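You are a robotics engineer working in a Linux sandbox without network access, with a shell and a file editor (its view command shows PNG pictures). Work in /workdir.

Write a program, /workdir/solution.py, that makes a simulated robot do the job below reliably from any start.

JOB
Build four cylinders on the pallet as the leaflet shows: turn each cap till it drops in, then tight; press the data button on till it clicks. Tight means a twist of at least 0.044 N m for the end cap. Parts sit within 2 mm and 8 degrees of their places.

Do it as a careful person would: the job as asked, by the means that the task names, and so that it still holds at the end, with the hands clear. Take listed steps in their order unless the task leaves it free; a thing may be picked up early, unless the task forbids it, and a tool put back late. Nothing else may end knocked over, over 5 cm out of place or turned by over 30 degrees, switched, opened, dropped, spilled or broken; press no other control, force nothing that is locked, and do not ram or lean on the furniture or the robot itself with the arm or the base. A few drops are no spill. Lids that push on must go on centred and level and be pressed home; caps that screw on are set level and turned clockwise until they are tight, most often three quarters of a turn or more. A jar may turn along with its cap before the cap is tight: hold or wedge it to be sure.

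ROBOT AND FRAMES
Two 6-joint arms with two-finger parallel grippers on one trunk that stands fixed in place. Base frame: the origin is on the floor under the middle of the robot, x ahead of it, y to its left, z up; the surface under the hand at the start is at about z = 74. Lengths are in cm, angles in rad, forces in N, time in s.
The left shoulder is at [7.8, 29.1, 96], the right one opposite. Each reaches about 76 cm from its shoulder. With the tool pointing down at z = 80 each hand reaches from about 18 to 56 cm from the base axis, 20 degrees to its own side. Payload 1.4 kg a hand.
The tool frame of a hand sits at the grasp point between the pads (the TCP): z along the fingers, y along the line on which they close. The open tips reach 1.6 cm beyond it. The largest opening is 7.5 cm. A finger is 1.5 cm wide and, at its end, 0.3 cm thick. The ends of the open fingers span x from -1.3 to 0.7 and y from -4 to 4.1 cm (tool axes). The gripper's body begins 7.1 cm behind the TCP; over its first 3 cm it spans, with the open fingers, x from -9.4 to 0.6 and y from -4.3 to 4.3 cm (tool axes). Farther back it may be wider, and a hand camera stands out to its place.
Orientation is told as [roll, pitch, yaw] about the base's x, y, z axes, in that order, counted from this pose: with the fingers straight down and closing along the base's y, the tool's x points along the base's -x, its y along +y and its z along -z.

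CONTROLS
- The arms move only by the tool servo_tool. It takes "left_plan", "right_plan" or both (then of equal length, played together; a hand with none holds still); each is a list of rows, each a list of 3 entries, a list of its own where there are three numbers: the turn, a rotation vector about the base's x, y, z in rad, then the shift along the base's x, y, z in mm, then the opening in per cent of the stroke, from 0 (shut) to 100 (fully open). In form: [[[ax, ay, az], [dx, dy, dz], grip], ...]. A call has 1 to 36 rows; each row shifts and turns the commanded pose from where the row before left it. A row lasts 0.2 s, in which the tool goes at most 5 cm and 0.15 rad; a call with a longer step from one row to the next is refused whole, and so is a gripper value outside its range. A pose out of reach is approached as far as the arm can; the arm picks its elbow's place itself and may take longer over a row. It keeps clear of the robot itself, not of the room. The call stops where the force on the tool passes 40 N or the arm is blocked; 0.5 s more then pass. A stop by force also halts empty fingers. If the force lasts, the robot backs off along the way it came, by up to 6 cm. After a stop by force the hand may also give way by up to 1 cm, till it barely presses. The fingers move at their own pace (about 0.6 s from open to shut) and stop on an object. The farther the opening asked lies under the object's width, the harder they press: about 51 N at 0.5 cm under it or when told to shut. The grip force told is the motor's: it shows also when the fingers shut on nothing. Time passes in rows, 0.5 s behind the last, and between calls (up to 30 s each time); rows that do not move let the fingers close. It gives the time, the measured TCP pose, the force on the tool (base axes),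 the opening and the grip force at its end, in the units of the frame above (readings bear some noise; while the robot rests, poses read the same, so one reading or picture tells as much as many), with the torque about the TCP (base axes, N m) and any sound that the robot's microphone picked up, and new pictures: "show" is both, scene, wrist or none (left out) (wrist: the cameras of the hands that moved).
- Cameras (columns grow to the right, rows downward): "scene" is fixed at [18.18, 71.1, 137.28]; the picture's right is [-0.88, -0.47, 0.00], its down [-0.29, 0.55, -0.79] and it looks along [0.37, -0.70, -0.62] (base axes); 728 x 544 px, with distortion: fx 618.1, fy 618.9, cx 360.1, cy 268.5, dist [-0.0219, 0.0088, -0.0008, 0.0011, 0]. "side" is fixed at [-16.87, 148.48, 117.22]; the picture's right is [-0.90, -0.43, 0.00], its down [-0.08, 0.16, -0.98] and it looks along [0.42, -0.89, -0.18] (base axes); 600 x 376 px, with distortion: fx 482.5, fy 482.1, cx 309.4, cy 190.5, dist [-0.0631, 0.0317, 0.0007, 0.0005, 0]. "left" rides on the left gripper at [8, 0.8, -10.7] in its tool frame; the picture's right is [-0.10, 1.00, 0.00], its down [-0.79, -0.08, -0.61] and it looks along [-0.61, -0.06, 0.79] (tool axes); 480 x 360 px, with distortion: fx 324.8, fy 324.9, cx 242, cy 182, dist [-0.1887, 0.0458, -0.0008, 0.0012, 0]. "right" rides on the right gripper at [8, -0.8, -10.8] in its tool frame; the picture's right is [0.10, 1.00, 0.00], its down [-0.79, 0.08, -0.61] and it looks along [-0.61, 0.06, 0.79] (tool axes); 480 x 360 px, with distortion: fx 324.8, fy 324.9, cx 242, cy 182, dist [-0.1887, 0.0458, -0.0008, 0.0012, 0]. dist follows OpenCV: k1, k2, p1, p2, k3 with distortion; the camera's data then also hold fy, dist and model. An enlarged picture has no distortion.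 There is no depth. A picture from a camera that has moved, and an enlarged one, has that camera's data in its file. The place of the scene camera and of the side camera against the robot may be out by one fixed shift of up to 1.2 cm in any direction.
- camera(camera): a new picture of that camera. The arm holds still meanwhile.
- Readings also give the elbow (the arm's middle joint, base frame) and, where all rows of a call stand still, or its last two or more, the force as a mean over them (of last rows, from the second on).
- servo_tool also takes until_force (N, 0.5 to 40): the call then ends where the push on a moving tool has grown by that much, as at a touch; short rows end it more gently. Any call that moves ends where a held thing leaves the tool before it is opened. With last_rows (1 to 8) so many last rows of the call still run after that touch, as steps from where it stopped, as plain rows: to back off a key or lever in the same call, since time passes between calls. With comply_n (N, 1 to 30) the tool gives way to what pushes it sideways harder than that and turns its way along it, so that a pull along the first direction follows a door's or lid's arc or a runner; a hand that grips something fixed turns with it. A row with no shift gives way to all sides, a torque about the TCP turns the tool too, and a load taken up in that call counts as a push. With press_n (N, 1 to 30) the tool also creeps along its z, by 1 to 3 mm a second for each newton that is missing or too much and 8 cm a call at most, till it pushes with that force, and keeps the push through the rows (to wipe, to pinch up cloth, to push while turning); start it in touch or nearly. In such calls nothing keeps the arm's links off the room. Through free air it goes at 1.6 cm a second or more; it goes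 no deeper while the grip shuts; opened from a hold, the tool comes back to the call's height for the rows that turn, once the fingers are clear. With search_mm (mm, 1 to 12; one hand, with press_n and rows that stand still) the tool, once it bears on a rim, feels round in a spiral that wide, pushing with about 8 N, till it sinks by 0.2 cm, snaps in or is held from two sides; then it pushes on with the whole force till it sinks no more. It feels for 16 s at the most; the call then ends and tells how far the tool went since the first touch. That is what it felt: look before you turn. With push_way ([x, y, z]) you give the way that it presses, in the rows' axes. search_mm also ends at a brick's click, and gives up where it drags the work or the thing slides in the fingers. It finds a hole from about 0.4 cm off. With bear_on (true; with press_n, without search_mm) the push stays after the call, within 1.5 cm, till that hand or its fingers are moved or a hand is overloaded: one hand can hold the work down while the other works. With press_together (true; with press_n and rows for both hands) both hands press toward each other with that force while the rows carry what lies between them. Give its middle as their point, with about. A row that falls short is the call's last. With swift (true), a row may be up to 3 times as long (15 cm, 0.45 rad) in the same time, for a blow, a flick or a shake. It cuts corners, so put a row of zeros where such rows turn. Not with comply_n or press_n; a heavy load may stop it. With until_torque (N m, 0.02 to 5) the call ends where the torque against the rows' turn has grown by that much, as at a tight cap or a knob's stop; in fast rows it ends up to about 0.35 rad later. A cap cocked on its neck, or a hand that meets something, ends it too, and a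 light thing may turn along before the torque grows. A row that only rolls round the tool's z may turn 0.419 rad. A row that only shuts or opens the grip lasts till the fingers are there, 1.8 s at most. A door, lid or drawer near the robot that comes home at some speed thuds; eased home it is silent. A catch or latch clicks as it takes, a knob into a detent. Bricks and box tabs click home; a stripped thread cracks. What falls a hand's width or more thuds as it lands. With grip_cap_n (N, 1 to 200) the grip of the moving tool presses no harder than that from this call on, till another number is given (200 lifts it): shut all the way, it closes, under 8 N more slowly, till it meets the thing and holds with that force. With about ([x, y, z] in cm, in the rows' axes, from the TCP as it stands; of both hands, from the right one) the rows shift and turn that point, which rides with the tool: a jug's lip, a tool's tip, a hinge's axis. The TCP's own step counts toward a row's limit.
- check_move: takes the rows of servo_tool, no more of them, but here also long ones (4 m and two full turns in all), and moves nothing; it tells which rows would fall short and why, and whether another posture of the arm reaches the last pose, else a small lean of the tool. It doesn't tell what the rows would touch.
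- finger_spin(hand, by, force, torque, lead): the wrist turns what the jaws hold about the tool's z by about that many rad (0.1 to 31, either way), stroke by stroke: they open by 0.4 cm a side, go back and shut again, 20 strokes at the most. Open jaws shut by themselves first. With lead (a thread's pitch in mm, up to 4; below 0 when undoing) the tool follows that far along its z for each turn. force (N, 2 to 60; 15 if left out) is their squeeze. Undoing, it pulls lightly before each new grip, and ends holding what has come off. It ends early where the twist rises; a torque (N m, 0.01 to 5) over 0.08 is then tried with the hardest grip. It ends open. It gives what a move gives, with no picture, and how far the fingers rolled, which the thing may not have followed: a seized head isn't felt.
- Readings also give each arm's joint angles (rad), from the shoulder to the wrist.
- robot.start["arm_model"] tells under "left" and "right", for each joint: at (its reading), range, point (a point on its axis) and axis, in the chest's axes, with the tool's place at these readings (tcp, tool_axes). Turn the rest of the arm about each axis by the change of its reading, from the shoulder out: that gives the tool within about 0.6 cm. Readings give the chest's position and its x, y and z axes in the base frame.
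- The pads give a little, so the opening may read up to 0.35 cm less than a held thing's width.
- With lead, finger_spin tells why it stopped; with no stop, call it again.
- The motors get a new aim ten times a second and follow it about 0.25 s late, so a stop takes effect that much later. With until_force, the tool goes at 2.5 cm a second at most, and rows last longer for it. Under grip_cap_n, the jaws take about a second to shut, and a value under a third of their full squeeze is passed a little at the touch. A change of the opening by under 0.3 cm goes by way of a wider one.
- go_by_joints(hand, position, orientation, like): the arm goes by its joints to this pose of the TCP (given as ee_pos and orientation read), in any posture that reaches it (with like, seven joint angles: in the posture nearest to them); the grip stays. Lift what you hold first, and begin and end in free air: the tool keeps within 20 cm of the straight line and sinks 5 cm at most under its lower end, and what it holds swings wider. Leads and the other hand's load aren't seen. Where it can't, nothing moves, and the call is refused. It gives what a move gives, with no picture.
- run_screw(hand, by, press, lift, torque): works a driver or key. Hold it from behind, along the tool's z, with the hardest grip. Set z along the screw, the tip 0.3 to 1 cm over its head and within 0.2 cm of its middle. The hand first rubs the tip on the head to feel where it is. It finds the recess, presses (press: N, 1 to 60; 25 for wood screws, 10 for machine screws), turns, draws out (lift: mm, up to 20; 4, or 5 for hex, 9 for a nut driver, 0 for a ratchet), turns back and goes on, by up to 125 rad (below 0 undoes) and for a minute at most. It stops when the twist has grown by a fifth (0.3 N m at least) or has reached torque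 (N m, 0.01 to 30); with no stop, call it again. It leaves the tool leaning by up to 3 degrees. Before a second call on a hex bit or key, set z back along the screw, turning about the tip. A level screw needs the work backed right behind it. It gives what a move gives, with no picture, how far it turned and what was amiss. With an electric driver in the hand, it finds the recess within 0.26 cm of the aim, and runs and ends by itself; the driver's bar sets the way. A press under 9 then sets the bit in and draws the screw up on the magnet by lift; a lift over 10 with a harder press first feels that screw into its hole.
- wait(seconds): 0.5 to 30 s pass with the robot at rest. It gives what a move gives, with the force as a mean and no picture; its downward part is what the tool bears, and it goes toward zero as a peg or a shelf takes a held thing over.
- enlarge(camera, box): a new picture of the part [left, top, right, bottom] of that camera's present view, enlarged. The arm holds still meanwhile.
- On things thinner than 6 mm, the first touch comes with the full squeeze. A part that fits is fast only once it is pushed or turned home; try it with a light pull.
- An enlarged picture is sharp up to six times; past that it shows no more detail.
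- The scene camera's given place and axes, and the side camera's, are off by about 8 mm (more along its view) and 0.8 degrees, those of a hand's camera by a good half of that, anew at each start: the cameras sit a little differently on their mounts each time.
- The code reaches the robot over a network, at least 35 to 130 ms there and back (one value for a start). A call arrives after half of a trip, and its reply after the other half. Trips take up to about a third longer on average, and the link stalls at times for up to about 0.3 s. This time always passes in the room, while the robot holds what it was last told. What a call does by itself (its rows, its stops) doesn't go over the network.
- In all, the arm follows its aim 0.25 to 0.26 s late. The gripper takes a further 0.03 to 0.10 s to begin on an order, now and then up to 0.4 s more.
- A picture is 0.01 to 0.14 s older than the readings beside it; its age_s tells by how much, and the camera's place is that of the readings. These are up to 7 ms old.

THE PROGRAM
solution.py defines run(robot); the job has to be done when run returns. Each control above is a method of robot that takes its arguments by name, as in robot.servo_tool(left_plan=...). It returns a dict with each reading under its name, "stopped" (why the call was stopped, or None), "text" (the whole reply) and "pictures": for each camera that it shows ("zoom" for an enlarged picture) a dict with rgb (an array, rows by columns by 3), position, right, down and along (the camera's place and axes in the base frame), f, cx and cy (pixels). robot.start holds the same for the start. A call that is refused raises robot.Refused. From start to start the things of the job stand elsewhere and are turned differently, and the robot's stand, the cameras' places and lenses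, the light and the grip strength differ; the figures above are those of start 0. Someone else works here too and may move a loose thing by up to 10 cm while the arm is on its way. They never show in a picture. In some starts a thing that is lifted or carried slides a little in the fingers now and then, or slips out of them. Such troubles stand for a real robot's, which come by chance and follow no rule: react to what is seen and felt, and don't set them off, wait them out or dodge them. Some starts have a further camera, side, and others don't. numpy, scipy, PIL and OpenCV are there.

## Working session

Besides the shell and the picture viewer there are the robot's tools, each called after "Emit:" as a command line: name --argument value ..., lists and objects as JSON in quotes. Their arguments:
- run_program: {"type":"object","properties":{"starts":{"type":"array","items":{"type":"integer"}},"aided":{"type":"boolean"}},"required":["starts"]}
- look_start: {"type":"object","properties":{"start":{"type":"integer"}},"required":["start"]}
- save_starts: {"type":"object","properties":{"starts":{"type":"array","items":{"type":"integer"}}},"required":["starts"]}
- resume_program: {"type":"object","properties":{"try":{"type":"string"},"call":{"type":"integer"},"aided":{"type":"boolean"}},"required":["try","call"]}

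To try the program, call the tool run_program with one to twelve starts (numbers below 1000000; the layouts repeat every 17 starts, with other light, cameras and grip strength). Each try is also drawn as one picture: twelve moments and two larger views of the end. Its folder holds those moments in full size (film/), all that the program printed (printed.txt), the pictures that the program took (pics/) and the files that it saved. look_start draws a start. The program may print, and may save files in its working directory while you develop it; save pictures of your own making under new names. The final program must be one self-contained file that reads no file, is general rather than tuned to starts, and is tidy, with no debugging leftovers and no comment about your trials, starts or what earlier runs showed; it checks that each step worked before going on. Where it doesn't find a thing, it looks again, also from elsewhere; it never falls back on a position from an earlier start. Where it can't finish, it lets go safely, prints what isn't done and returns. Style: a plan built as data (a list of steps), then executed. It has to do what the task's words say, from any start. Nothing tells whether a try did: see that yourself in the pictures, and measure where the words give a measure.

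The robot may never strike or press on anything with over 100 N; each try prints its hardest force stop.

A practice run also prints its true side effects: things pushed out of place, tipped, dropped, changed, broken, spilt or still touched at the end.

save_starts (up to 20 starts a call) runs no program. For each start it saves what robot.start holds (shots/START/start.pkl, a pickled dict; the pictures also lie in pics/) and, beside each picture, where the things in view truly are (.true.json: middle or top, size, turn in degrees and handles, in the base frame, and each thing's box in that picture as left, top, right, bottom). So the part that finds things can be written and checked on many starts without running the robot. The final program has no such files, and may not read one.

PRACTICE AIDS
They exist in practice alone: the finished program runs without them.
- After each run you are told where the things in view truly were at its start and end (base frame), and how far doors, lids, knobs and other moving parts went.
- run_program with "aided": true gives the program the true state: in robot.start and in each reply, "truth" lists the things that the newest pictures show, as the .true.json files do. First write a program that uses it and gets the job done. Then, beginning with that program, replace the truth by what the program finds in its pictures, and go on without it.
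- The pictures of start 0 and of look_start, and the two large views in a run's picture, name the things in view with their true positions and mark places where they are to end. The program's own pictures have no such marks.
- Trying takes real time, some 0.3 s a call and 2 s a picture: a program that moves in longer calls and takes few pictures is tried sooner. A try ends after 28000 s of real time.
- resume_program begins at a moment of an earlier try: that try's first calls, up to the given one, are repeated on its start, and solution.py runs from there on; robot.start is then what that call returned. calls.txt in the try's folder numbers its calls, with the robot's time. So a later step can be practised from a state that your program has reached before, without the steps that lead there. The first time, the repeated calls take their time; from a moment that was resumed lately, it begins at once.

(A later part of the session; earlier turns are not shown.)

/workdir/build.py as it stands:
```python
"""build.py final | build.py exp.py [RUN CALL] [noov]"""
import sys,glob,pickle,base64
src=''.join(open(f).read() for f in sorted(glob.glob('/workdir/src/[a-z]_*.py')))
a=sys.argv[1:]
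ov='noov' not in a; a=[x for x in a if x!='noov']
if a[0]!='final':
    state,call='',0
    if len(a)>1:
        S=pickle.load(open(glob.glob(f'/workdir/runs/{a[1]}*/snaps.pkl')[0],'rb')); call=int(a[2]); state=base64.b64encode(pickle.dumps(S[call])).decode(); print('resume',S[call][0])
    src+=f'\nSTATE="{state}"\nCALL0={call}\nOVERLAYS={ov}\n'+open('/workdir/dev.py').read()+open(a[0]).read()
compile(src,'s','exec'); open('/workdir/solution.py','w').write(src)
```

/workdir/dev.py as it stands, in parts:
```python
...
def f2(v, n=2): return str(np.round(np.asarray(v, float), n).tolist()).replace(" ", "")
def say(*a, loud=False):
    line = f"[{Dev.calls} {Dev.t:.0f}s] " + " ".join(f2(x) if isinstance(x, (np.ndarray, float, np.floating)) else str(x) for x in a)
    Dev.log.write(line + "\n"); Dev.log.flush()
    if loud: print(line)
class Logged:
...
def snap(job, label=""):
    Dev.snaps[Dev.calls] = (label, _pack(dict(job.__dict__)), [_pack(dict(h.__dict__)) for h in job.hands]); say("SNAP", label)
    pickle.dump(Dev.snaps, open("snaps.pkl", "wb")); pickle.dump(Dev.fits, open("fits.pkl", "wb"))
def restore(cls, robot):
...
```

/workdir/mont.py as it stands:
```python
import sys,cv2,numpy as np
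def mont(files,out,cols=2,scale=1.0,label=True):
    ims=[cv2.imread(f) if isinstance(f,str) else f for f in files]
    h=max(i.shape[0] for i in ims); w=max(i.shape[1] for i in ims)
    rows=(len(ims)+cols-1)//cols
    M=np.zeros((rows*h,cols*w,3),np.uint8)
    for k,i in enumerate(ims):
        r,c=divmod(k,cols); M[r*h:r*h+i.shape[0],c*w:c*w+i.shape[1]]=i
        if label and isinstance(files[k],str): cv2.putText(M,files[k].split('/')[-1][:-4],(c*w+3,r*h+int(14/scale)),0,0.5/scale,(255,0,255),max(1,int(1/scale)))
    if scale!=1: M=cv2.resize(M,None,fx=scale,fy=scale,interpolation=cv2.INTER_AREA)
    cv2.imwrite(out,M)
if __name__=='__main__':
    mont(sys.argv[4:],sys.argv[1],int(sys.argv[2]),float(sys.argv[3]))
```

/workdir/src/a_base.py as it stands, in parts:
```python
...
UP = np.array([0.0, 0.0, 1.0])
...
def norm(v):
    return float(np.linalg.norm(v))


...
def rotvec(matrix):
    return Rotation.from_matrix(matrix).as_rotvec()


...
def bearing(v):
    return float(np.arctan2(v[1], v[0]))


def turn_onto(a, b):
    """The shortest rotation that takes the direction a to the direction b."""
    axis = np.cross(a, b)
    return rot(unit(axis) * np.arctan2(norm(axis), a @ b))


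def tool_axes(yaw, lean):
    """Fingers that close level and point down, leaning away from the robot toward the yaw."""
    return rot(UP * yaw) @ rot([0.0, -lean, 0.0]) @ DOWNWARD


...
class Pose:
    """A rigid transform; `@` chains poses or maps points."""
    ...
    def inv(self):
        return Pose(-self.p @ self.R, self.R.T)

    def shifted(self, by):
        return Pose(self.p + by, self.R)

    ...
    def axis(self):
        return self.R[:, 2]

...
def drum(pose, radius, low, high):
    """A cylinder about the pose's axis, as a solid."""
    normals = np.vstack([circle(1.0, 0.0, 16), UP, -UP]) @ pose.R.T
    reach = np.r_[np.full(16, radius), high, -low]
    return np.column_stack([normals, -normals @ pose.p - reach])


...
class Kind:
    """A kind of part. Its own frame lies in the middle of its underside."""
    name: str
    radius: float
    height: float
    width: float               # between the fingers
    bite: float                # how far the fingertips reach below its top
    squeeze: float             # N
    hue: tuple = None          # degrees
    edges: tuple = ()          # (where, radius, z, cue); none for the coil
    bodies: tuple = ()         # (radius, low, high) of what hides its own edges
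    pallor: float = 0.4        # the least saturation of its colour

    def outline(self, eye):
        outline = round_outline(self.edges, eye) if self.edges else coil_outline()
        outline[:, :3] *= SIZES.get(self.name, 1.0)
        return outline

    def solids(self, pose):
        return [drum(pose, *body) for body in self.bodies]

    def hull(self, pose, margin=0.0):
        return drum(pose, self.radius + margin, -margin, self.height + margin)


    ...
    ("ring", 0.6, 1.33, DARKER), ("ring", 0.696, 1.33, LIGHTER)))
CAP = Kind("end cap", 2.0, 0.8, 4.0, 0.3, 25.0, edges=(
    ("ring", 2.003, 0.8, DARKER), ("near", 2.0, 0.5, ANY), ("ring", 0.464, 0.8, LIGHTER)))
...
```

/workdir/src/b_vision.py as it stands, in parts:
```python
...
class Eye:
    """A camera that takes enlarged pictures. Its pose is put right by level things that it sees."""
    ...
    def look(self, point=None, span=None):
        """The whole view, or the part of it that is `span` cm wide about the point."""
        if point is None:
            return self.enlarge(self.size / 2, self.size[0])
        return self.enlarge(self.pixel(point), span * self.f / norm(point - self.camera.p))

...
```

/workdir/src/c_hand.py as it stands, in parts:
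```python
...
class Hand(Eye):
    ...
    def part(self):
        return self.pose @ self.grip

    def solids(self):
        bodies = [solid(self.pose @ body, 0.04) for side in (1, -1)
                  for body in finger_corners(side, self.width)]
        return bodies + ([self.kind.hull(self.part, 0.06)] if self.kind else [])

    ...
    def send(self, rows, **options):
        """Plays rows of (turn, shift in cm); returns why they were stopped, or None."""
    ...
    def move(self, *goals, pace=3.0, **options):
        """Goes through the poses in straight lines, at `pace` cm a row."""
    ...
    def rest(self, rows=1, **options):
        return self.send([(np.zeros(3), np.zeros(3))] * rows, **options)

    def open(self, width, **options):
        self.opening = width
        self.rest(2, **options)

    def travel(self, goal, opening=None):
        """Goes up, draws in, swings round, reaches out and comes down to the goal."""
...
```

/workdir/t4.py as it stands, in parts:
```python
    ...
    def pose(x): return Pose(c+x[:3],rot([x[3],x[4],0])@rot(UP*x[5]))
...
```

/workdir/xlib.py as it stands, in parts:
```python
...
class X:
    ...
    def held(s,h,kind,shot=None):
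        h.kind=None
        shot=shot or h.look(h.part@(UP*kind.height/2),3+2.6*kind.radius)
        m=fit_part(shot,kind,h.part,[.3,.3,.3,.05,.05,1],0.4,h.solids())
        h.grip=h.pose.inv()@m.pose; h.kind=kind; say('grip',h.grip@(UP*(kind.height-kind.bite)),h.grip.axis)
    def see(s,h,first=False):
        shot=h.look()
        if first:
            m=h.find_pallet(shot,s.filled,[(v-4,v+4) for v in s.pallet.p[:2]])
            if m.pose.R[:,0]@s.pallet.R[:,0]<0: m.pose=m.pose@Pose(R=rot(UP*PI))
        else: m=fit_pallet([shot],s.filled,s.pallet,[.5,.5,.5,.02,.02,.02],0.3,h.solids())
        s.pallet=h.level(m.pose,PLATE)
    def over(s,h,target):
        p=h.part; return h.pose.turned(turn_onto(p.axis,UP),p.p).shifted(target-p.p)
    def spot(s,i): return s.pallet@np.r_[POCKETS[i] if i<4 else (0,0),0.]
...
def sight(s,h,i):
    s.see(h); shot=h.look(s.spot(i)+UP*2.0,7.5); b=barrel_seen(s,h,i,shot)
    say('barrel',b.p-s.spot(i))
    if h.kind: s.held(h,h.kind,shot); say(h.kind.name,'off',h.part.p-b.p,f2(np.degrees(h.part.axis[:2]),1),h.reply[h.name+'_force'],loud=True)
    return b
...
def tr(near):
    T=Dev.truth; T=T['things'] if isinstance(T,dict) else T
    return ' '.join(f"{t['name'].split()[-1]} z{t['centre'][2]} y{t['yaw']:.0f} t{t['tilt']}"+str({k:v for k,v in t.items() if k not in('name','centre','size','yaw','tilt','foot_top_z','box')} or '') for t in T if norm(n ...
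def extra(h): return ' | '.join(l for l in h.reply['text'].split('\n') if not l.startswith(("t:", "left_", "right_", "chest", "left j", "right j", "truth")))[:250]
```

```bash
cd /workdir; cat > x4.py <<'E'
def run(robot):
    robot=Logged(robot); s=restore(X,robot); h=s.hands[1]; l=s.hands[0]; i=s.i
    def save(shot,n): cv2.imwrite(n+'.png',shot.rgb.astype(np.uint8)[:,:,::-1]); say(n,shot.f,shot.centre,shot.camera.p,shot.camera.R.ravel())
    S=Eye(robot,'scene')
    h.travel(Pose([36,-18,96],tool_axes(0.3,0.33)))
    # left camera straight over the barrel
    c=s.spot(i)+UP*1.8
    for n,lean in (('top',-0.45),('slant',0.0)):
        R=tool_axes(bearing(c-l.base),lean); l.travel(Pose(c+UP*2.5-R@[0,0,1.6]*1.0,R),6.0); save(l.look(c,6),n)
    l.travel(Pose([22,40,100],tool_axes(0.3,0.1)))
    p=np.array([40,-2,100.]); h.move(Pose([40,-4,98],tool_axes(0.8,0.6)))
    for k,lean in enumerate((1.2,1.75,2.15)):
        h.move(Pose([36,0,104],tool_axes(1.6,lean)),pace=2.5); say(extra(h),tr(h.part.p),loud=True)
        save(S.look(h.part.p,6),f'under{k}')
E
cat xlib.py x4.py > x.py; python3 build.py x.py 012 138
```

```text
resume cap over
```

Emit:
resume_program --try "012_start1" --call 138 --aided true

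```text
start 1: the program crashed; ended at 134 s after 1 calls; force stops 0; side effects: wj cap is still touched; picture: runs/014_start1/film.png
truly, at the start (base frame, cm): workpiece pallet middle [38.8, 2.5, 76.4], turned 180.0 degrees; wide-bore barrel middle [59.3, 31.4, 75.2], turned 114.0 degrees; large piston middle [27.4, 3.2, 75.1], turned -11.0 degrees; coil spring middle [41.3, -16.9, 74.8], turned -116.0 degrees; narrow-bore barrel middle [49.9, -1.1, 75.2], turned -154.0 degrees; small piston middle [31.2, 21.0, 75.1], turned -62.0 degrees; coil spring middle [24.6, 10.5, 74.8], turned -156.0 degrees; wide-bore barrel middle [39.2, 24.8, 75.2], turned 6.0 degrees; large piston middle [35.5, 16.1, 75.1], turned -171.0 degrees; coil spring middle [52.3, -24.5, 74.8], turned -53.0 degrees; narrow-bore barrel middle [31.3, 35.1, 75.2], turned 41.0 degrees; small piston middle [48.7, 14.5, 75.1], turned -66.0 degrees; coil spring middle [24.4, -4.3, 74.8], turned -3.0 degrees; end cap middle [41.7, -29.7, 74.4], turned 56.0 degrees; end cap middle [25.6, -10.3, 74.4], turned 16.0 degrees; end cap middle [27.9, -26.3, 74.4], turned 64.0 degrees
truly, at the end (base frame, cm): workpiece pallet middle [38.8, 2.5, 76.4], turned 180.0 degrees; wide-bore barrel middle [59.3, 31.4, 75.2], turned 114.0 degrees; large piston middle [27.4, 3.2, 75.1], turned -11.0 degrees; coil spring middle [42.0, 7.9, 79.0], turned -82.0 degrees; narrow-bore barrel middle [49.9, -1.1, 75.2], turned -154.0 degrees; small piston middle [31.2, 21.0, 75.1], turned -62.0 degrees; coil spring middle [24.6, 10.5, 74.8], turned -156.0 degrees; wide-bore barrel middle [42.1, 8.0, 78.7], turned -19.0 degrees; large piston middle [42.0, 7.9, 78.8], turned -164.0 degrees; coil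 spring middle [52.3, -24.5, 74.8], turned -53.0 degrees; narrow-bore barrel middle [31.3, 35.1, 75.2], turned 41.0 degrees; small piston middle [48.7, 14.5, 75.1], turned -66.0 degrees; coil spring middle [24.4, -4.3, 74.8], turned -3.0 degrees; end cap middle [42.0, 8.1, 80.8], turned 102.0 degrees; end cap middle [25.6, -10.3, 74.4], turned 16.0 degrees; end cap middle [27.9, -26.3, 74.4], turned 64.0 degrees
Traceback (most recent call last):
  File "solution.py", line 978, in run
    S=Eye(robot,'scene')
  File "solution.py", line 615, in __init__
    picture = robot.start["pictures"][name]
              ~~~~~~~~~~~~~~~~~~~~~~~^^^^^^
KeyError: 'scene'
```

```bash
cd /workdir; sed -i "s/    S=Eye(robot,'scene')/    robot.start=robot.camera(camera='scene'); S=Eye(robot,'scene')/" x4.py; cat xlib.py x4.py > x.py; python3 build.py x.py 012 138
```

```text
resume cap over
```

Emit:
resume_program --try "012_start1" --call 138 --aided true

```text
start 1: the program ran to its end; ended at 155 s after 17 calls; force stops 0; side effects: wj cap is still touched; picture: runs/015_start1/film.png
truly, at the start (base frame, cm): workpiece pallet middle [38.8, 2.5, 76.4], turned 180.0 degrees; wide-bore barrel middle [59.3, 31.4, 75.2], turned 114.0 degrees; large piston middle [27.4, 3.2, 75.1], turned -11.0 degrees; coil spring middle [41.3, -16.9, 74.8], turned -116.0 degrees; narrow-bore barrel middle [49.9, -1.1, 75.2], turned -154.0 degrees; small piston middle [31.2, 21.0, 75.1], turned -62.0 degrees; coil spring middle [24.6, 10.5, 74.8], turned -156.0 degrees; wide-bore barrel middle [39.2, 24.8, 75.2], turned 6.0 degrees; large piston middle [35.5, 16.1, 75.1], turned -171.0 degrees; coil spring middle [52.3, -24.5, 74.8], turned -53.0 degrees; narrow-bore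 barrel middle [31.3, 35.1, 75.2], turned 41.0 degrees; small piston middle [48.7, 14.5, 75.1], turned -66.0 degrees; coil spring middle [24.4, -4.3, 74.8], turned -3.0 degrees; end cap middle [41.7, -29.7, 74.4], turned 56.0 degrees; end cap middle [25.6, -10.3, 74.4], turned 16.0 degrees; end cap middle [27.9, -26.3, 74.4], turned 64.0 degrees
truly, at the end (base frame, cm): workpiece pallet middle [38.8, 2.5, 76.4], turned 180.0 degrees; wide-bore barrel middle [59.3, 31.4, 75.2], turned 114.0 degrees; large piston middle [27.4, 3.2, 75.1], turned -11.0 degrees; coil spring middle [42.0, 7.9, 79.0], turned -82.0 degrees; narrow-bore barrel middle [49.9, -1.1, 75.2], turned -154.0 degrees; small piston middle [31.2, 21.0, 75.1], turned -62.0 degrees; coil spring middle [24.6, 10.5, 74.8], turned -156.0 degrees; wide-bore barrel middle [42.1, 8.0, 78.7], turned -19.0 degrees; large piston middle [42.0, 7.9, 78.8], turned -164.0 degrees; coil spring middle [52.3, -24.5, 74.8], turned -53.0 degrees; narrow-bore barrel middle [31.3, 35.1, 75.2], turned 41.0 degrees; small piston middle [48.7, 14.5, 75.1], turned -66.0 degrees; coil spring middle [24.4, -4.3, 74.8], turned -3.0 degrees; end cap middle [35.3, 1.5, 104.2], turned 176.0 degrees; end cap middle [25.6, -10.3, 74.4], turned 16.0 degrees; end cap middle [27.9, -26.3, 74.4], turned 64.0 degrees
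[150 152s]  cap z103.5 y157 t49
[152 154s]  cap z104.3 y176 t80
[154 155s] right hand out of reach, approached as far as the arm can: row 1 (row 1: joint 4 at its end (1 is at the shoulder); short by 0.1 cm and 0.087 rad) cap z104.2 y176 t81
```

```bash
cd /workdir/runs/015_start1; python3 ../../mont.py ../../view/a.png 2 0.95 top.png slant.png under1.png under0.png
```

```text
(no output)
```

View /workdir/view/a.png

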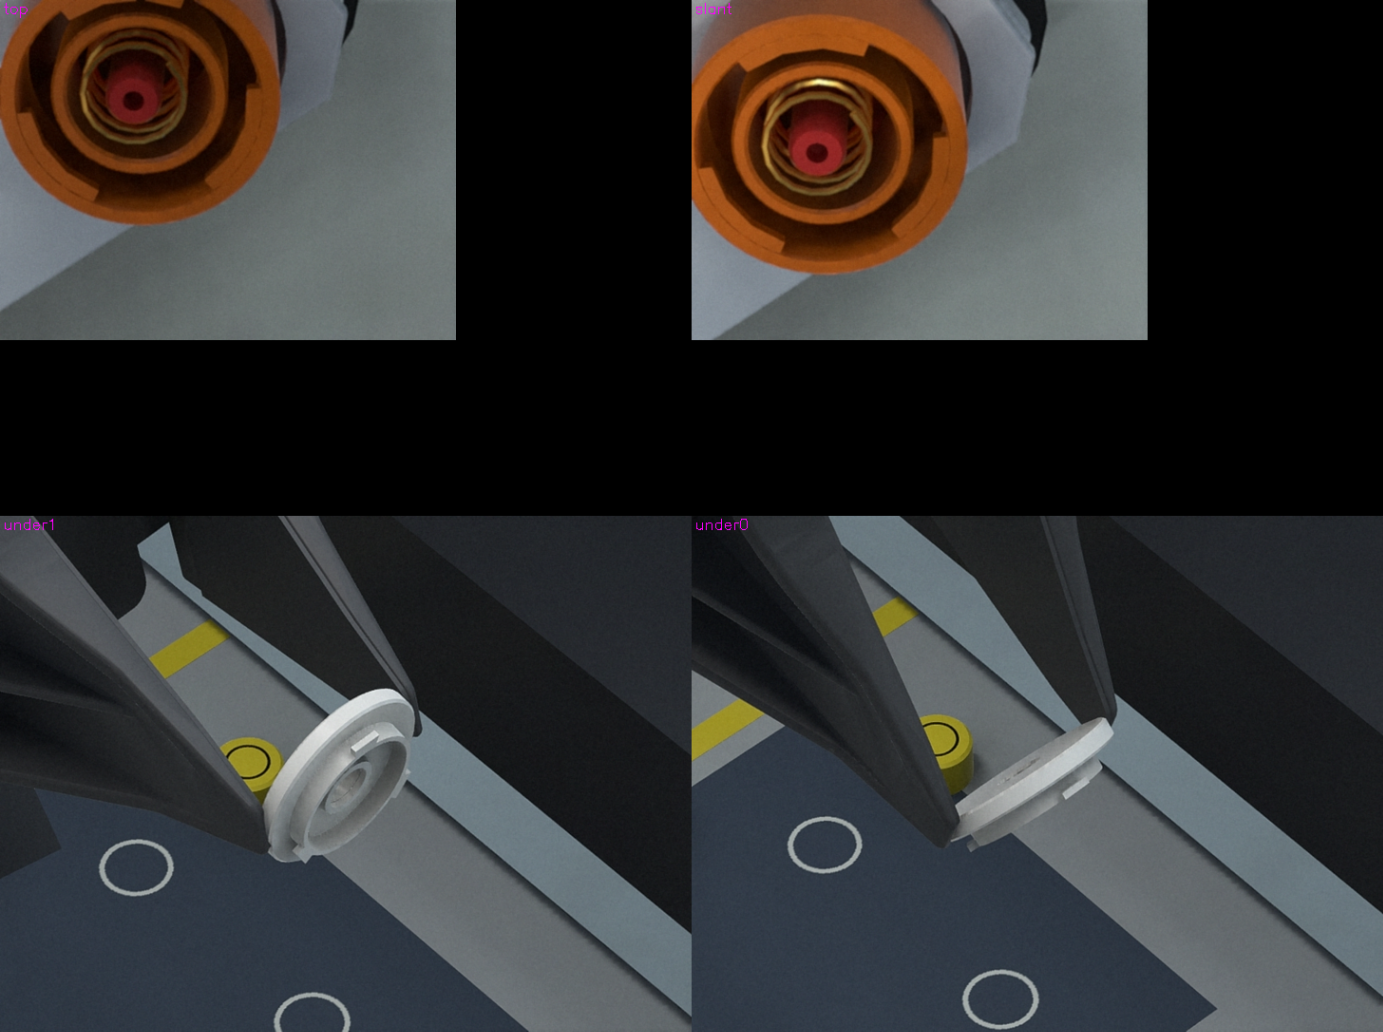

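```bash
cd /workdir; python3 - <<'E'
import cv2,numpy as np,glob
from mont import mont
ims=[]
for f in ['runs/012_start1/o127_end_cap.jpg','runs/012_start1/o122_end_cap.jpg','runs/012_start1/o132_end_cap.jpg','runs/012_start1/o135_end_cap.jpg']:
    im=cv2.imread(f); ims.append(im[100:560,130:830])
im=cv2.imread('runs/015_start1/under1.png'); ims.append(cv2.resize(im[170:380,200:520],(700,460),interpolation=cv2.INTER_CUBIC))
im=cv2.imread('runs/015_start1/under0.png'); ims.append(cv2.resize(im[180:390,200:520],(700,460),interpolation=cv2.INTER_CUBIC))
mont(ims,'view/a.png',2,0.85)
E
```

```text
(no output)
```

View /workdir/view/a.png

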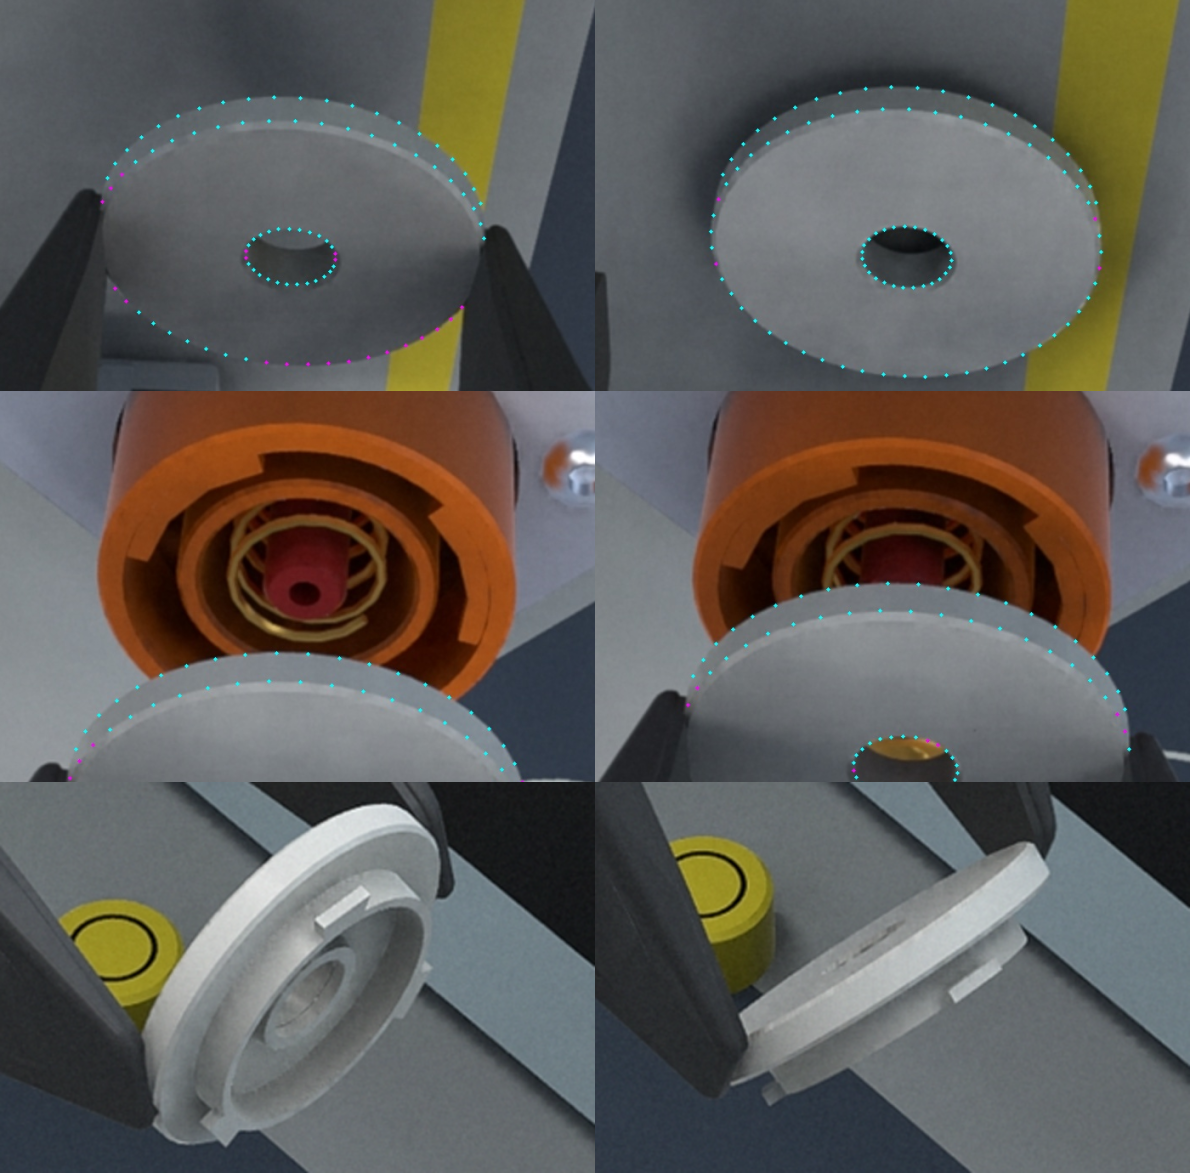

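```bash
cd /workdir
cat > x4.py <<'E'
def run(robot):
    robot=Logged(robot); s=restore(X,robot); h=s.hands[1]; i=s.i
    def about(): return list(map(float,h.part.p-h.pose.p))
    h.move(h.pose.shifted(UP*1.0)); h.send([(UP*0.1,UP*0)]*8,about=about()); b=sight(s,h,i); rel=s.pallet.inv()@b.p
    def off():
        s.see(h); s.held(h,CAP); return h.part.p-s.pallet@rel
    h.move(s.over(h,b.p+UP*2.9),pace=0.5); o=off()
    h.move(s.over(h,s.pallet@rel+UP*2.1),pace=0.4); tries=0
    for k in range(14):
        o=off(); say('peck',o,f2(np.degrees(h.part.axis[:2]),1),tr(s.spot(i)),loud=True)
        if o[2]<2.25: break
        tries+=1; a=0
        if norm(o[:2])<0.06 or tries>=3: a=-0.5; tries=0
        w=rotvec(turn_onto(h.part.axis,UP)); Z=np.zeros(3)
        rows=[(Z,UP*0.5)]*2+[(w,-o*[1,1,0])]+([(UP*a/4,Z)]*4 if a else [])+[(Z,-UP*0.33)]*3
        h.send(rows,about=about())
    s.rel=rel; snap(s,'pecked')
E
cat xlib.py x4.py > x.py; python3 build.py x.py 012 138
```

```text
resume cap over
```

Emit:
resume_program --try "012_start1" --call 138 --aided true

```text
start 1: the program ran to its end; ended at 170 s after 51 calls; force stops 0; side effects: wj cap is still touched; picture: runs/016_start1/film.png
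truly, at the start (base frame, cm): workpiece pallet middle [38.8, 2.5, 76.4], turned 180.0 degrees; wide-bore barrel middle [59.3, 31.4, 75.2], turned 114.0 degrees; large piston middle [27.4, 3.2, 75.1], turned -11.0 degrees; coil spring middle [41.3, -16.9, 74.8], turned -116.0 degrees; narrow-bore barrel middle [49.9, -1.1, 75.2], turned -154.0 degrees; small piston middle [31.2, 21.0, 75.1], turned -62.0 degrees; coil spring middle [24.6, 10.5, 74.8], turned -156.0 degrees; wide-bore barrel middle [39.2, 24.8, 75.2], turned 6.0 degrees; large piston middle [35.5, 16.1, 75.1], turned -171.0 degrees; coil spring middle [52.3, -24.5, 74.8], turned -53.0 degrees; narrow-bore barrel middle [31.3, 35.1, 75.2], turned 41.0 degrees; small piston middle [48.7, 14.5, 75.1], turned -66.0 degrees; coil spring middle [24.4, -4.3, 74.8], turned -3.0 degrees; end cap middle [41.7, -29.7, 74.4], turned 56.0 degrees; end cap middle [25.6, -10.3, 74.4], turned 16.0 degrees; end cap middle [27.9, -26.3, 74.4], turned 64.0 degrees
truly, at the end (base frame, cm): workpiece pallet middle [38.8, 2.5, 76.4], turned 180.0 degrees; wide-bore barrel middle [59.3, 31.4, 75.2], turned 114.0 degrees; large piston middle [27.4, 3.2, 75.1], turned -11.0 degrees; coil spring middle [42.1, 8.0, 79.0], turned -82.0 degrees; narrow-bore barrel middle [49.9, -1.1, 75.2], turned -154.0 degrees; small piston middle [31.2, 21.0, 75.1], turned -62.0 degrees; coil spring middle [24.6, 10.5, 74.8], turned -156.0 degrees; wide-bore barrel middle [42.2, 8.0, 78.7], turned -19.0 degrees; large piston middle [42.1, 8.0, 78.8], turned -164.0 degrees; coil spring middle [52.3, -24.5, 74.8], turned -53.0 degrees; narrow-bore barrel middle [31.3, 35.1, 75.2], turned 41.0 degrees; small piston middle [48.7, 14.5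, 75.1], turned -66.0 degrees; coil spring middle [24.4, -4.3, 74.8], turned -3.0 degrees; end cap middle [42.2, 8.1, 82.1], turned 15.0 degrees; end cap middle [25.6, -10.3, 74.4], turned 16.0 degrees; end cap middle [27.9, -26.3, 74.4], turned 64.0 degrees
[143 137s] end cap off [-0.11,-0.21,3.57] [-0.7,1.0] [6.3, 7.6, -1.3]
[149 140s] peck [0.04,0.15,2.4] [-0.2,-0.6] barrel z78.8 y-19 t1 cap z80.4 y147 t1
[152 142s] peck [-0.01,-0.04,2.39] [0.2,-0.1] barrel z78.7 y-19 t0 cap z80.4 y147 t1
[155 144s] peck [0.27,-0.04,2.37] [0.2,-0.5] barrel z78.8 y-19 t1 cap z80.4 y119 t1
[158 146s] peck [0.02,-0.01,2.35] [0.1,-0.1] barrel z78.7 y-19 t0 cap z80.4 y119 t0
[161 149s] peck [0.05,0.27,2.39] [0.1,-0.9] barrel z78.7 y-19 t0 cap z80.4 y90 t1
[164 151s] peck [-0.03,-0.05,2.39] [0.1,-0.0] barrel z78.7 y-19 t0 cap z80.4 y90 t0
[167 154s] peck [0.17,0.16,2.39] [0.1,-0.1] barrel z78.8 y-19 t0 cap z80.4 y62 t0
[170 156s] peck [-0.09,-0.23,2.36] [0.5,0.7] barrel z78.7 y-19 t0 cap z80.4 y62 t1
[173 158s] peck [-0.05,-0.17,2.37] [0.1,0.3] barrel z78.7 y-19 t0 cap z80.4 y61 t0
[176 160s] peck [0.42,0.25,2.4] [-0.8,-0.8] barrel z78.8 y-19 t0 cap z80.4 y33 t1
[179 162s] peck [0.04,-0.18,2.4] [0.1,0.3] barrel z78.7 y-19 t0 cap z80.4 y33 t0
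[182 164s] peck [-0.08,-0.03,2.38] [0.1,0.1] barrel z78.7 y-19 t0 cap z80.4 y33 t0
[185 166s] peck [-0.09,0.13,3.07] [-0.4,-0.7] barrel z78.7 y-19 t0 cap z81.1 y16 t1
[188 168s] peck [-0.41,-0.31,2.41] [0.2,-0.0] barrel z78.7 y-19 t0 cap z80.4 y16 t0
```

```bash
cd /workdir/runs/016_start1; grep "barrel \[" log.txt | head -3; python3 - <<'E'
import cv2,sys,glob
sys.path.insert(0,'/workdir')
from mont import mont
ims=[cv2.resize(cv2.imread(glob.glob(f'pics/{n}_*.png')[0])[0:300,70:410],None,fx=2,fy=2,interpolation=cv2.INTER_CUBIC) for n in ('152','158','164','182')] if glob.glob('pics/152_*') else None
print(sorted(glob.glob('pics/*.png'))[:8])
if ims is None: ims=[cv2.imread(f'o{n}_end_cap.jpg')[0:600,140:820] for n in (152,158,164,182)]
mont(ims,'/workdir/view/a.png',2,0.9)
E
```

```text
[143 137s]   fit 143 wide-bore barrel [42.63,8.01,77.52] moved [-0.04,-0.11,0.08] tilt [-0.7,0.5] q 0.94 49
[143 137s] barrel [-0.04,-0.11,-0.6]
['pics/161_zoom.png', 'pics/165_zoom.png', 'pics/166_zoom.png', 'pics/168_zoom.png', 'pics/169_zoom.png', 'pics/171_zoom.png', 'pics/172_zoom.png', 'pics/175_zoom.png']
```

View /workdir/view/a.png

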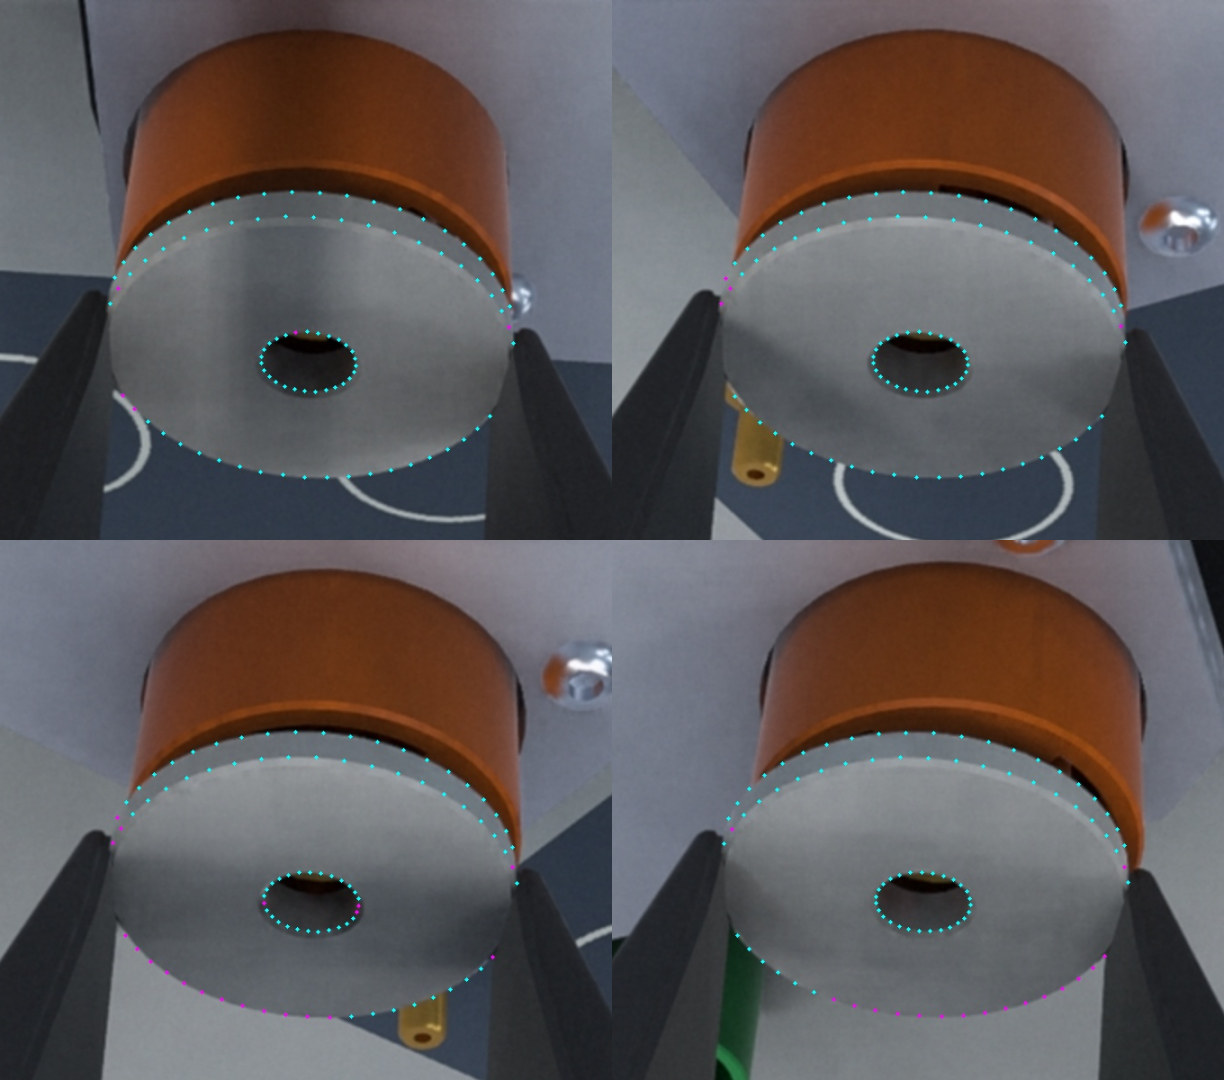

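```bash
cd /workdir; python3 - <<'E'
s=open('src/a_base.py').read()
s=s.replace("""        return drum(pose, self.radius + margin, -margin, self.height + margin)""","""        return drum(pose, self.radius + margin, self.foot - margin, self.height + margin)""")
s=s.replace("""    pallor: float = 0.4        # the least saturation of its colour
""","""    pallor: float = 0.4        # the least saturation of its colour
    foot: float = 0.0          # the height from which it has its full radius
""")
s=s.replace('CAP = Kind("end cap", 2.0, 0.8, 4.0, 0.3, 25.0, edges=(','CAP = Kind("end cap", 2.0, 0.8, 4.0, 0.3, 25.0, foot=0.52, edges=(')
open('src/a_base.py','w').write(s)
s=open('src/c_hand.py').read()
s=s.replace("self.kind.hull(self.part, 0.06)","self.kind.hull(self.part, 0.04)")
open('src/c_hand.py','w').write(s)
E
cat > x4.py <<'E'
def run(robot):
    robot=Logged(robot); s=restore(X,robot); h=s.hands[1]; i=s.i
    def about(): return list(map(float,h.part.p-h.pose.p))
    def tell(tag):
        e=extra(h); b=sight(s,h,i); say(tag,tr(s.spot(i)),e,loud=True); return b
    h.move(h.pose.shifted(UP*1.0)); h.send([(UP*0.1,UP*0)]*6,about=about()); b=sight(s,h,i)
    for k in range(4):
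        h.move(s.over(h,b.p+UP*2.9),pace=0.5); b=sight(s,h,i)
        h.move(s.over(h,b.p+UP*2.3),pace=0.4)
        h.rest(4,press_n=6,search_mm=3,push_way=[0,0,-1]); b=tell('searched')
        if h.part.p[2]-b.p[2]<2.25: break
        h.rest(5,comply_n=1); b=tell('eased')
        h.move(h.pose.shifted(UP*1.2)); h.send([(-UP*0.13,UP*0)]*4,about=about()); b=sight(s,h,i)
    snap(s,'searched')
E
cat xlib.py x4.py > x.py; python3 build.py x.py 012 138
```

```text
resume cap over
```

Emit:
resume_program --try "012_start1" --call 138 --aided true

```text
start 1: the program ran to its end; ended at 157 s after 12 calls; force stops 0; side effects: wj cap is still touched; wj barrel is still touched; picture: runs/017_start1/film.png
truly, at the start (base frame, cm): workpiece pallet middle [38.8, 2.5, 76.4], turned 180.0 degrees; wide-bore barrel middle [59.3, 31.4, 75.2], turned 114.0 degrees; large piston middle [27.4, 3.2, 75.1], turned -11.0 degrees; coil spring middle [41.3, -16.9, 74.8], turned -116.0 degrees; narrow-bore barrel middle [49.9, -1.1, 75.2], turned -154.0 degrees; small piston middle [31.2, 21.0, 75.1], turned -62.0 degrees; coil spring middle [24.6, 10.5, 74.8], turned -156.0 degrees; wide-bore barrel middle [39.2, 24.8, 75.2], turned 6.0 degrees; large piston middle [35.5, 16.1, 75.1], turned -171.0 degrees; coil spring middle [52.3, -24.5, 74.8], turned -53.0 degrees; narrow-bore barrel middle [31.3, 35.1, 75.2], turned 41.0 degrees; small piston middle [48.7, 14.5, 75.1], turned -66.0 degrees; coil spring middle [24.4, -4.3, 74.8], turned -3.0 degrees; end cap middle [41.7, -29.7, 74.4], turned 56.0 degrees; end cap middle [25.6, -10.3, 74.4], turned 16.0 degrees; end cap middle [27.9, -26.3, 74.4], turned 64.0 degrees
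truly, at the end (base frame, cm): workpiece pallet middle [38.8, 2.5, 76.4], turned 180.0 degrees; wide-bore barrel middle [59.3, 31.4, 75.2], turned 114.0 degrees; large piston middle [27.4, 3.2, 75.1], turned -11.0 degrees; coil spring middle [42.1, 8.0, 79.0], turned -82.0 degrees; narrow-bore barrel middle [49.9, -1.1, 75.2], turned -154.0 degrees; small piston middle [31.2, 21.0, 75.1], turned -62.0 degrees; coil spring middle [24.6, 10.5, 74.8], turned -156.0 degrees; wide-bore barrel middle [42.2, 8.1, 78.7], turned -20.0 degrees; large piston middle [42.2, 8.1, 78.8], turned -165.0 degrees; coil spring middle [52.3, -24.5, 74.8], turned -53.0 degrees; narrow-bore barrel middle [31.3, 35.1, 75.2], turned 41.0 degrees; small piston middle [48.7, 14.5, 75.1], turned -66.0 degrees; coil spring middle [24.4, -4.3, 74.8], turned -3.0 degrees; end cap middle [42.2, 8.1, 80.1], turned 135.0 degrees; end cap middle [25.6, -10.3, 74.4], turned 16.0 degrees; end cap middle [27.9, -26.3, 74.4], turned 64.0 degrees
[143 137s] end cap off [-0.07,-0.11,3.85] [-0.6,0.9] [-7.1, -5.7, -2.0]
[146 138s] end cap off [-0.12,-0.13,2.77] [0.0,0.5] [0.3, 1.0, 0.4]
[150 157s] end cap off [0.05,0.11,2.04] [-0.7,-1.5] [-2.8, -3.8, 7.3]
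[150 157s] searched barrel z78.7 y-20 t0 cap z80.1 y135 t1 the right tool went since the first touch: [-0.01, -0.01, -0.01]
```

```bash
cd /workdir; tail -9 runs/017_start1/log.txt | cut -c1-250; cat > x4.py <<'E'
def run(robot):
    robot=Logged(robot); s=restore(X,robot); h=s.hands[1]; i=s.i
    def about(): return list(map(float,h.part.p-h.pose.p))
    def tell(tag):
        e=extra(h); T=h.reply['right_wrist_torque']; b=sight(s,h,i); say(tag,T,tr(s.spot(i)),e,loud=True); return b
    h.rest(5,comply_n=1); tell('eased')
    for k in range(5):
        h.send([(-UP*0.1,UP*0)]*3,about=about(),press_n=4,push_way=[0,0,-1]); tell('turn')
    snap(s,'turned')
E
cat xlib.py x4.py > x.py; python3 build.py x.py 017 150
```

```text
[148 157s]     r 4 d [0.0,0.0,0.0] w [0.0,0.0,0.0] -> [42.45,7.98,81.61] F [-1.3,-1.4,7.7] T [0.06,0.15,0.07] g 3.84 25.9 {'press_n': 6, 'search_mm': 3, 'push_way': [0, 0, -1]} the right tool went since the first touch: [-0.01, -0.01, -0.01]
[149 157s]   fit 149 pallet [39.6,2.44,77.95] moved [-0.14,0.11,-0.17] yaw -175.74 tilt [-0.3,0.5] q 0.96 139
[150 157s]   fit 150 wide-bore barrel [42.47,8.16,77.54] moved [0.01,-0.03,0.1] tilt [-0.2,0.2] q 0.97 33
[150 157s] barrel [0.01,-0.03,-0.58]
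[150 157s]   fit 150 end cap [42.53,8.27,79.59] moved [-0.0,-0.0,-0.03] tilt [-0.7,-1.5] q 0.91 91
[150 157s] grip [0.31,-0.01,1.54] [-0.35,-0.0,-0.94]
[150 157s] end cap off [0.05,0.11,2.04] [-0.7,-1.5] [-2.8, -3.8, 7.3]
[150 157s] searched barrel z78.7 y-20 t0 cap z80.1 y135 t1 the right tool went since the first touch: [-0.01, -0.01, -0.01]
[150 157s] SNAP searched
resume searched
```

Emit:
resume_program --try "017_start1" --call 150 --aided true

```text
start 1: the program ran to its end; ended at 167 s after 19 calls; force stops 0; side effects: wj cap is still touched; wj barrel is still touched; picture: runs/018_start1/film.png
truly, at the start (base frame, cm): workpiece pallet middle [38.8, 2.5, 76.4], turned 180.0 degrees; wide-bore barrel middle [59.3, 31.4, 75.2], turned 114.0 degrees; large piston middle [27.4, 3.2, 75.1], turned -11.0 degrees; coil spring middle [41.3, -16.9, 74.8], turned -116.0 degrees; narrow-bore barrel middle [49.9, -1.1, 75.2], turned -154.0 degrees; small piston middle [31.2, 21.0, 75.1], turned -62.0 degrees; coil spring middle [24.6, 10.5, 74.8], turned -156.0 degrees; wide-bore barrel middle [39.2, 24.8, 75.2], turned 6.0 degrees; large piston middle [35.5, 16.1, 75.1], turned -171.0 degrees; coil spring middle [52.3, -24.5, 74.8], turned -53.0 degrees; narrow-bore barrel middle [31.3, 35.1, 75.2], turned 41.0 degrees; small piston middle [48.7, 14.5, 75.1], turned -66.0 degrees; coil spring middle [24.4, -4.3, 74.8], turned -3.0 degrees; end cap middle [41.7, -29.7, 74.4], turned 56.0 degrees; end cap middle [25.6, -10.3, 74.4], turned 16.0 degrees; end cap middle [27.9, -26.3, 74.4], turned 64.0 degrees
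truly, at the end (base frame, cm): workpiece pallet middle [38.8, 2.5, 76.4], turned 180.0 degrees; wide-bore barrel middle [59.3, 31.4, 75.2], turned 114.0 degrees; large piston middle [27.4, 3.2, 75.1], turned -11.0 degrees; coil spring middle [42.1, 8.1, 79.1], turned -135.0 degrees; narrow-bore barrel middle [49.9, -1.1, 75.2], turned -154.0 degrees; small piston middle [31.2, 21.0, 75.1], turned -62.0 degrees; coil spring middle [24.6, 10.5, 74.8], turned -156.0 degrees; wide-bore barrel middle [42.2, 8.1, 78.8], turned -72.0 degrees; large piston middle [42.2, 8.1, 78.9], turned 143.0 degrees; coil spring middle [52.3, -24.5, 74.8], turned -53.0 degrees; narrow-bore barrel middle [31.3, 35.1, 75.2], turned 41.0 degrees; small piston middle [48.7, 14.5, 75.1], turned -66.0 degrees; coil spring middle [24.4, -4.3, 74.8], turned -3.0 degrees; end cap middle [42.2, 8.1, 80.1], turned 50.0 degrees; end cap middle [25.6, -10.3, 74.4], turned 16.0 degrees; end cap middle [27.9, -26.3, 74.4], turned 64.0 degrees
[154 160s] end cap off [0.04,0.11,2.05] [-0.7,-1.4] [-1.3, -1.7, 8.1]
[154 160s] eased [-0.03, 0.13, 0.02] barrel z78.7 y-20 t0 cap z80.1 y135 t1 
[157 161s] end cap off [0.09,0.12,2.02] [-0.1,-1.2] [-0.9, -1.4, 5.9]
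[157 161s] turn [0.05, 0.11, 0.1] barrel z78.7 y-26 t0 cap z80.1 y119 t1 
[160 163s] end cap off [0.08,0.06,2.08] [-0.2,-1.5] [-3.9, -4.3, 7.2]
[160 163s] turn [-0.04, -0.01, 0.11] barrel z78.7 y-40 t0 cap z80.1 y102 t1 
[163 164s] end cap off [0.11,0.05,2.06] [0.2,-1.0] [-5.9, -5.4, 6.5]
[163 164s] turn [0.0, -0.06, 0.1] barrel z78.8 y-54 t0 cap z80.1 y84 t1 
[166 165s] end cap off [0.09,-0.01,2.04] [0.2,-1.4] [-0.1, -0.6, 8.4]
[166 165s] turn [-0.13, 0.04, 0.07] barrel z78.8 y-57 t1 cap z80.1 y68 t1 
[169 167s] end cap off [0.06,-0.04,2.05] [-0.1,-1.9] [-6.2, -8.6, 6.4]
[169 167s] turn [-0.04, 0.04, 0.12] barrel z78.8 y-72 t2 cap z80.1 y50 t2
```

```bash
cd /workdir
cat > x4.py <<'E'
def run(robot):
    robot=Logged(robot); s=restore(X,robot); h=s.hands[1]; i=s.i
    def about(): return list(map(float,h.part.p-h.pose.p))
    def tell(tag):
        e=extra(h); T=h.reply['right_wrist_torque']; b=sight(s,h,i); say(tag,T,h.pose.p,tr(s.spot(i)),e,loud=True); return b
    def scene(n):
        robot.start=robot.camera(camera='scene'); S=Eye(robot,'scene'); cv2.imwrite(n+'.png',S.look(s.spot(i)+UP*2,6).rgb.astype(np.uint8)[:,:,::-1])
    h.rest(5,press_n=1,push_way=[0,0,-1]); tell('eased'); scene('s0')
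    p=h.pose; h.send([(np.zeros(3),UP*0.2)]*3); tell('up .6')
    h.open(5.0); tell('open'); scene('s1'); snap(s,'open')
E
cat xlib.py x4.py > x.py; python3 build.py x.py 017 150
```

```text
resume searched
```

Emit:
resume_program --try "017_start1" --call 150 --aided true

```text
start 1: the program ran to its end; ended at 163 s after 14 calls; force stops 0; side effects: none; picture: runs/019_start1/film.png
truly, at the start (base frame, cm): workpiece pallet middle [38.8, 2.5, 76.4], turned 180.0 degrees; wide-bore barrel middle [59.3, 31.4, 75.2], turned 114.0 degrees; large piston middle [27.4, 3.2, 75.1], turned -11.0 degrees; coil spring middle [41.3, -16.9, 74.8], turned -116.0 degrees; narrow-bore barrel middle [49.9, -1.1, 75.2], turned -154.0 degrees; small piston middle [31.2, 21.0, 75.1], turned -62.0 degrees; coil spring middle [24.6, 10.5, 74.8], turned -156.0 degrees; wide-bore barrel middle [39.2, 24.8, 75.2], turned 6.0 degrees; large piston middle [35.5, 16.1, 75.1], turned -171.0 degrees; coil spring middle [52.3, -24.5, 74.8], turned -53.0 degrees; narrow-bore barrel middle [31.3, 35.1, 75.2], turned 41.0 degrees; small piston middle [48.7, 14.5, 75.1], turned -66.0 degrees; coil spring middle [24.4, -4.3, 74.8], turned -3.0 degrees; end cap middle [41.7, -29.7, 74.4], turned 56.0 degrees; end cap middle [25.6, -10.3, 74.4], turned 16.0 degrees; end cap middle [27.9, -26.3, 74.4], turned 64.0 degrees
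truly, at the end (base frame, cm): workpiece pallet middle [38.8, 2.5, 76.4], turned 180.0 degrees; wide-bore barrel middle [59.3, 31.4, 75.2], turned 114.0 degrees; large piston middle [27.4, 3.2, 75.1], turned -11.0 degrees; coil spring middle [41.8, 8.1, 79.0], turned -84.0 degrees; narrow-bore barrel middle [49.9, -1.1, 75.2], turned -154.0 degrees; small piston middle [31.2, 21.0, 75.1], turned -62.0 degrees; coil spring middle [24.6, 10.5, 74.8], turned -156.0 degrees; wide-bore barrel middle [42.1, 8.1, 78.7], turned -22.0 degrees; large piston middle [42.0, 8.1, 78.8], turned -166.0 degrees; coil spring middle [52.3, -24.5, 74.8], turned -53.0 degrees; narrow-bore barrel middle [31.3, 35.1, 75.2], turned 41.0 degrees; small piston middle [48.7, 14.5, 75.1], turned -66.0 degrees; coil spring middle [24.4, -4.3, 74.8], turned -3.0 degrees; end cap middle [42.1, 8.1, 80.0], turned 132.0 degrees; end cap middle [25.6, -10.3, 74.4], turned 16.0 degrees; end cap middle [27.9, -26.3, 74.4], turned 64.0 degrees
[154 160s] end cap off [0.05,0.11,2.05] [-0.6,-1.4] [-1.8, -1.8, 5.7]
[154 160s] eased [-0.01, 0.1, -0.05] [42.44,7.99,81.63] barrel z78.7 y-20 t0 cap z80.1 y135 t1 
[159 161s] end cap off [0.04,0.1,2.06] [-0.6,-1.4] [-1.9, -2.9, 3.9]
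[159 161s] up .6 [0.05, 0.08, -0.05] [42.41,8.01,81.64] barrel z78.8 y-20 t0 cap z80.1 y135 t1 
[162 163s] end cap off [0.01,-0.01,1.73] [-0.4,-1.7] [-1.0, -1.4, 1.8]
[162 163s] open [0.04, -0.03, -0.01] [42.31,7.86,81.04] barrel z78.7 y-22 t0 cap z80.0 y132 t0
```

```bash
cd /workdir/runs/019_start1; python3 ../../mont.py ../../view/a.png 2 0.62 s0.png s1.png o159_end*.jpg o162_end*.jpg
```

```text
(no output)
```

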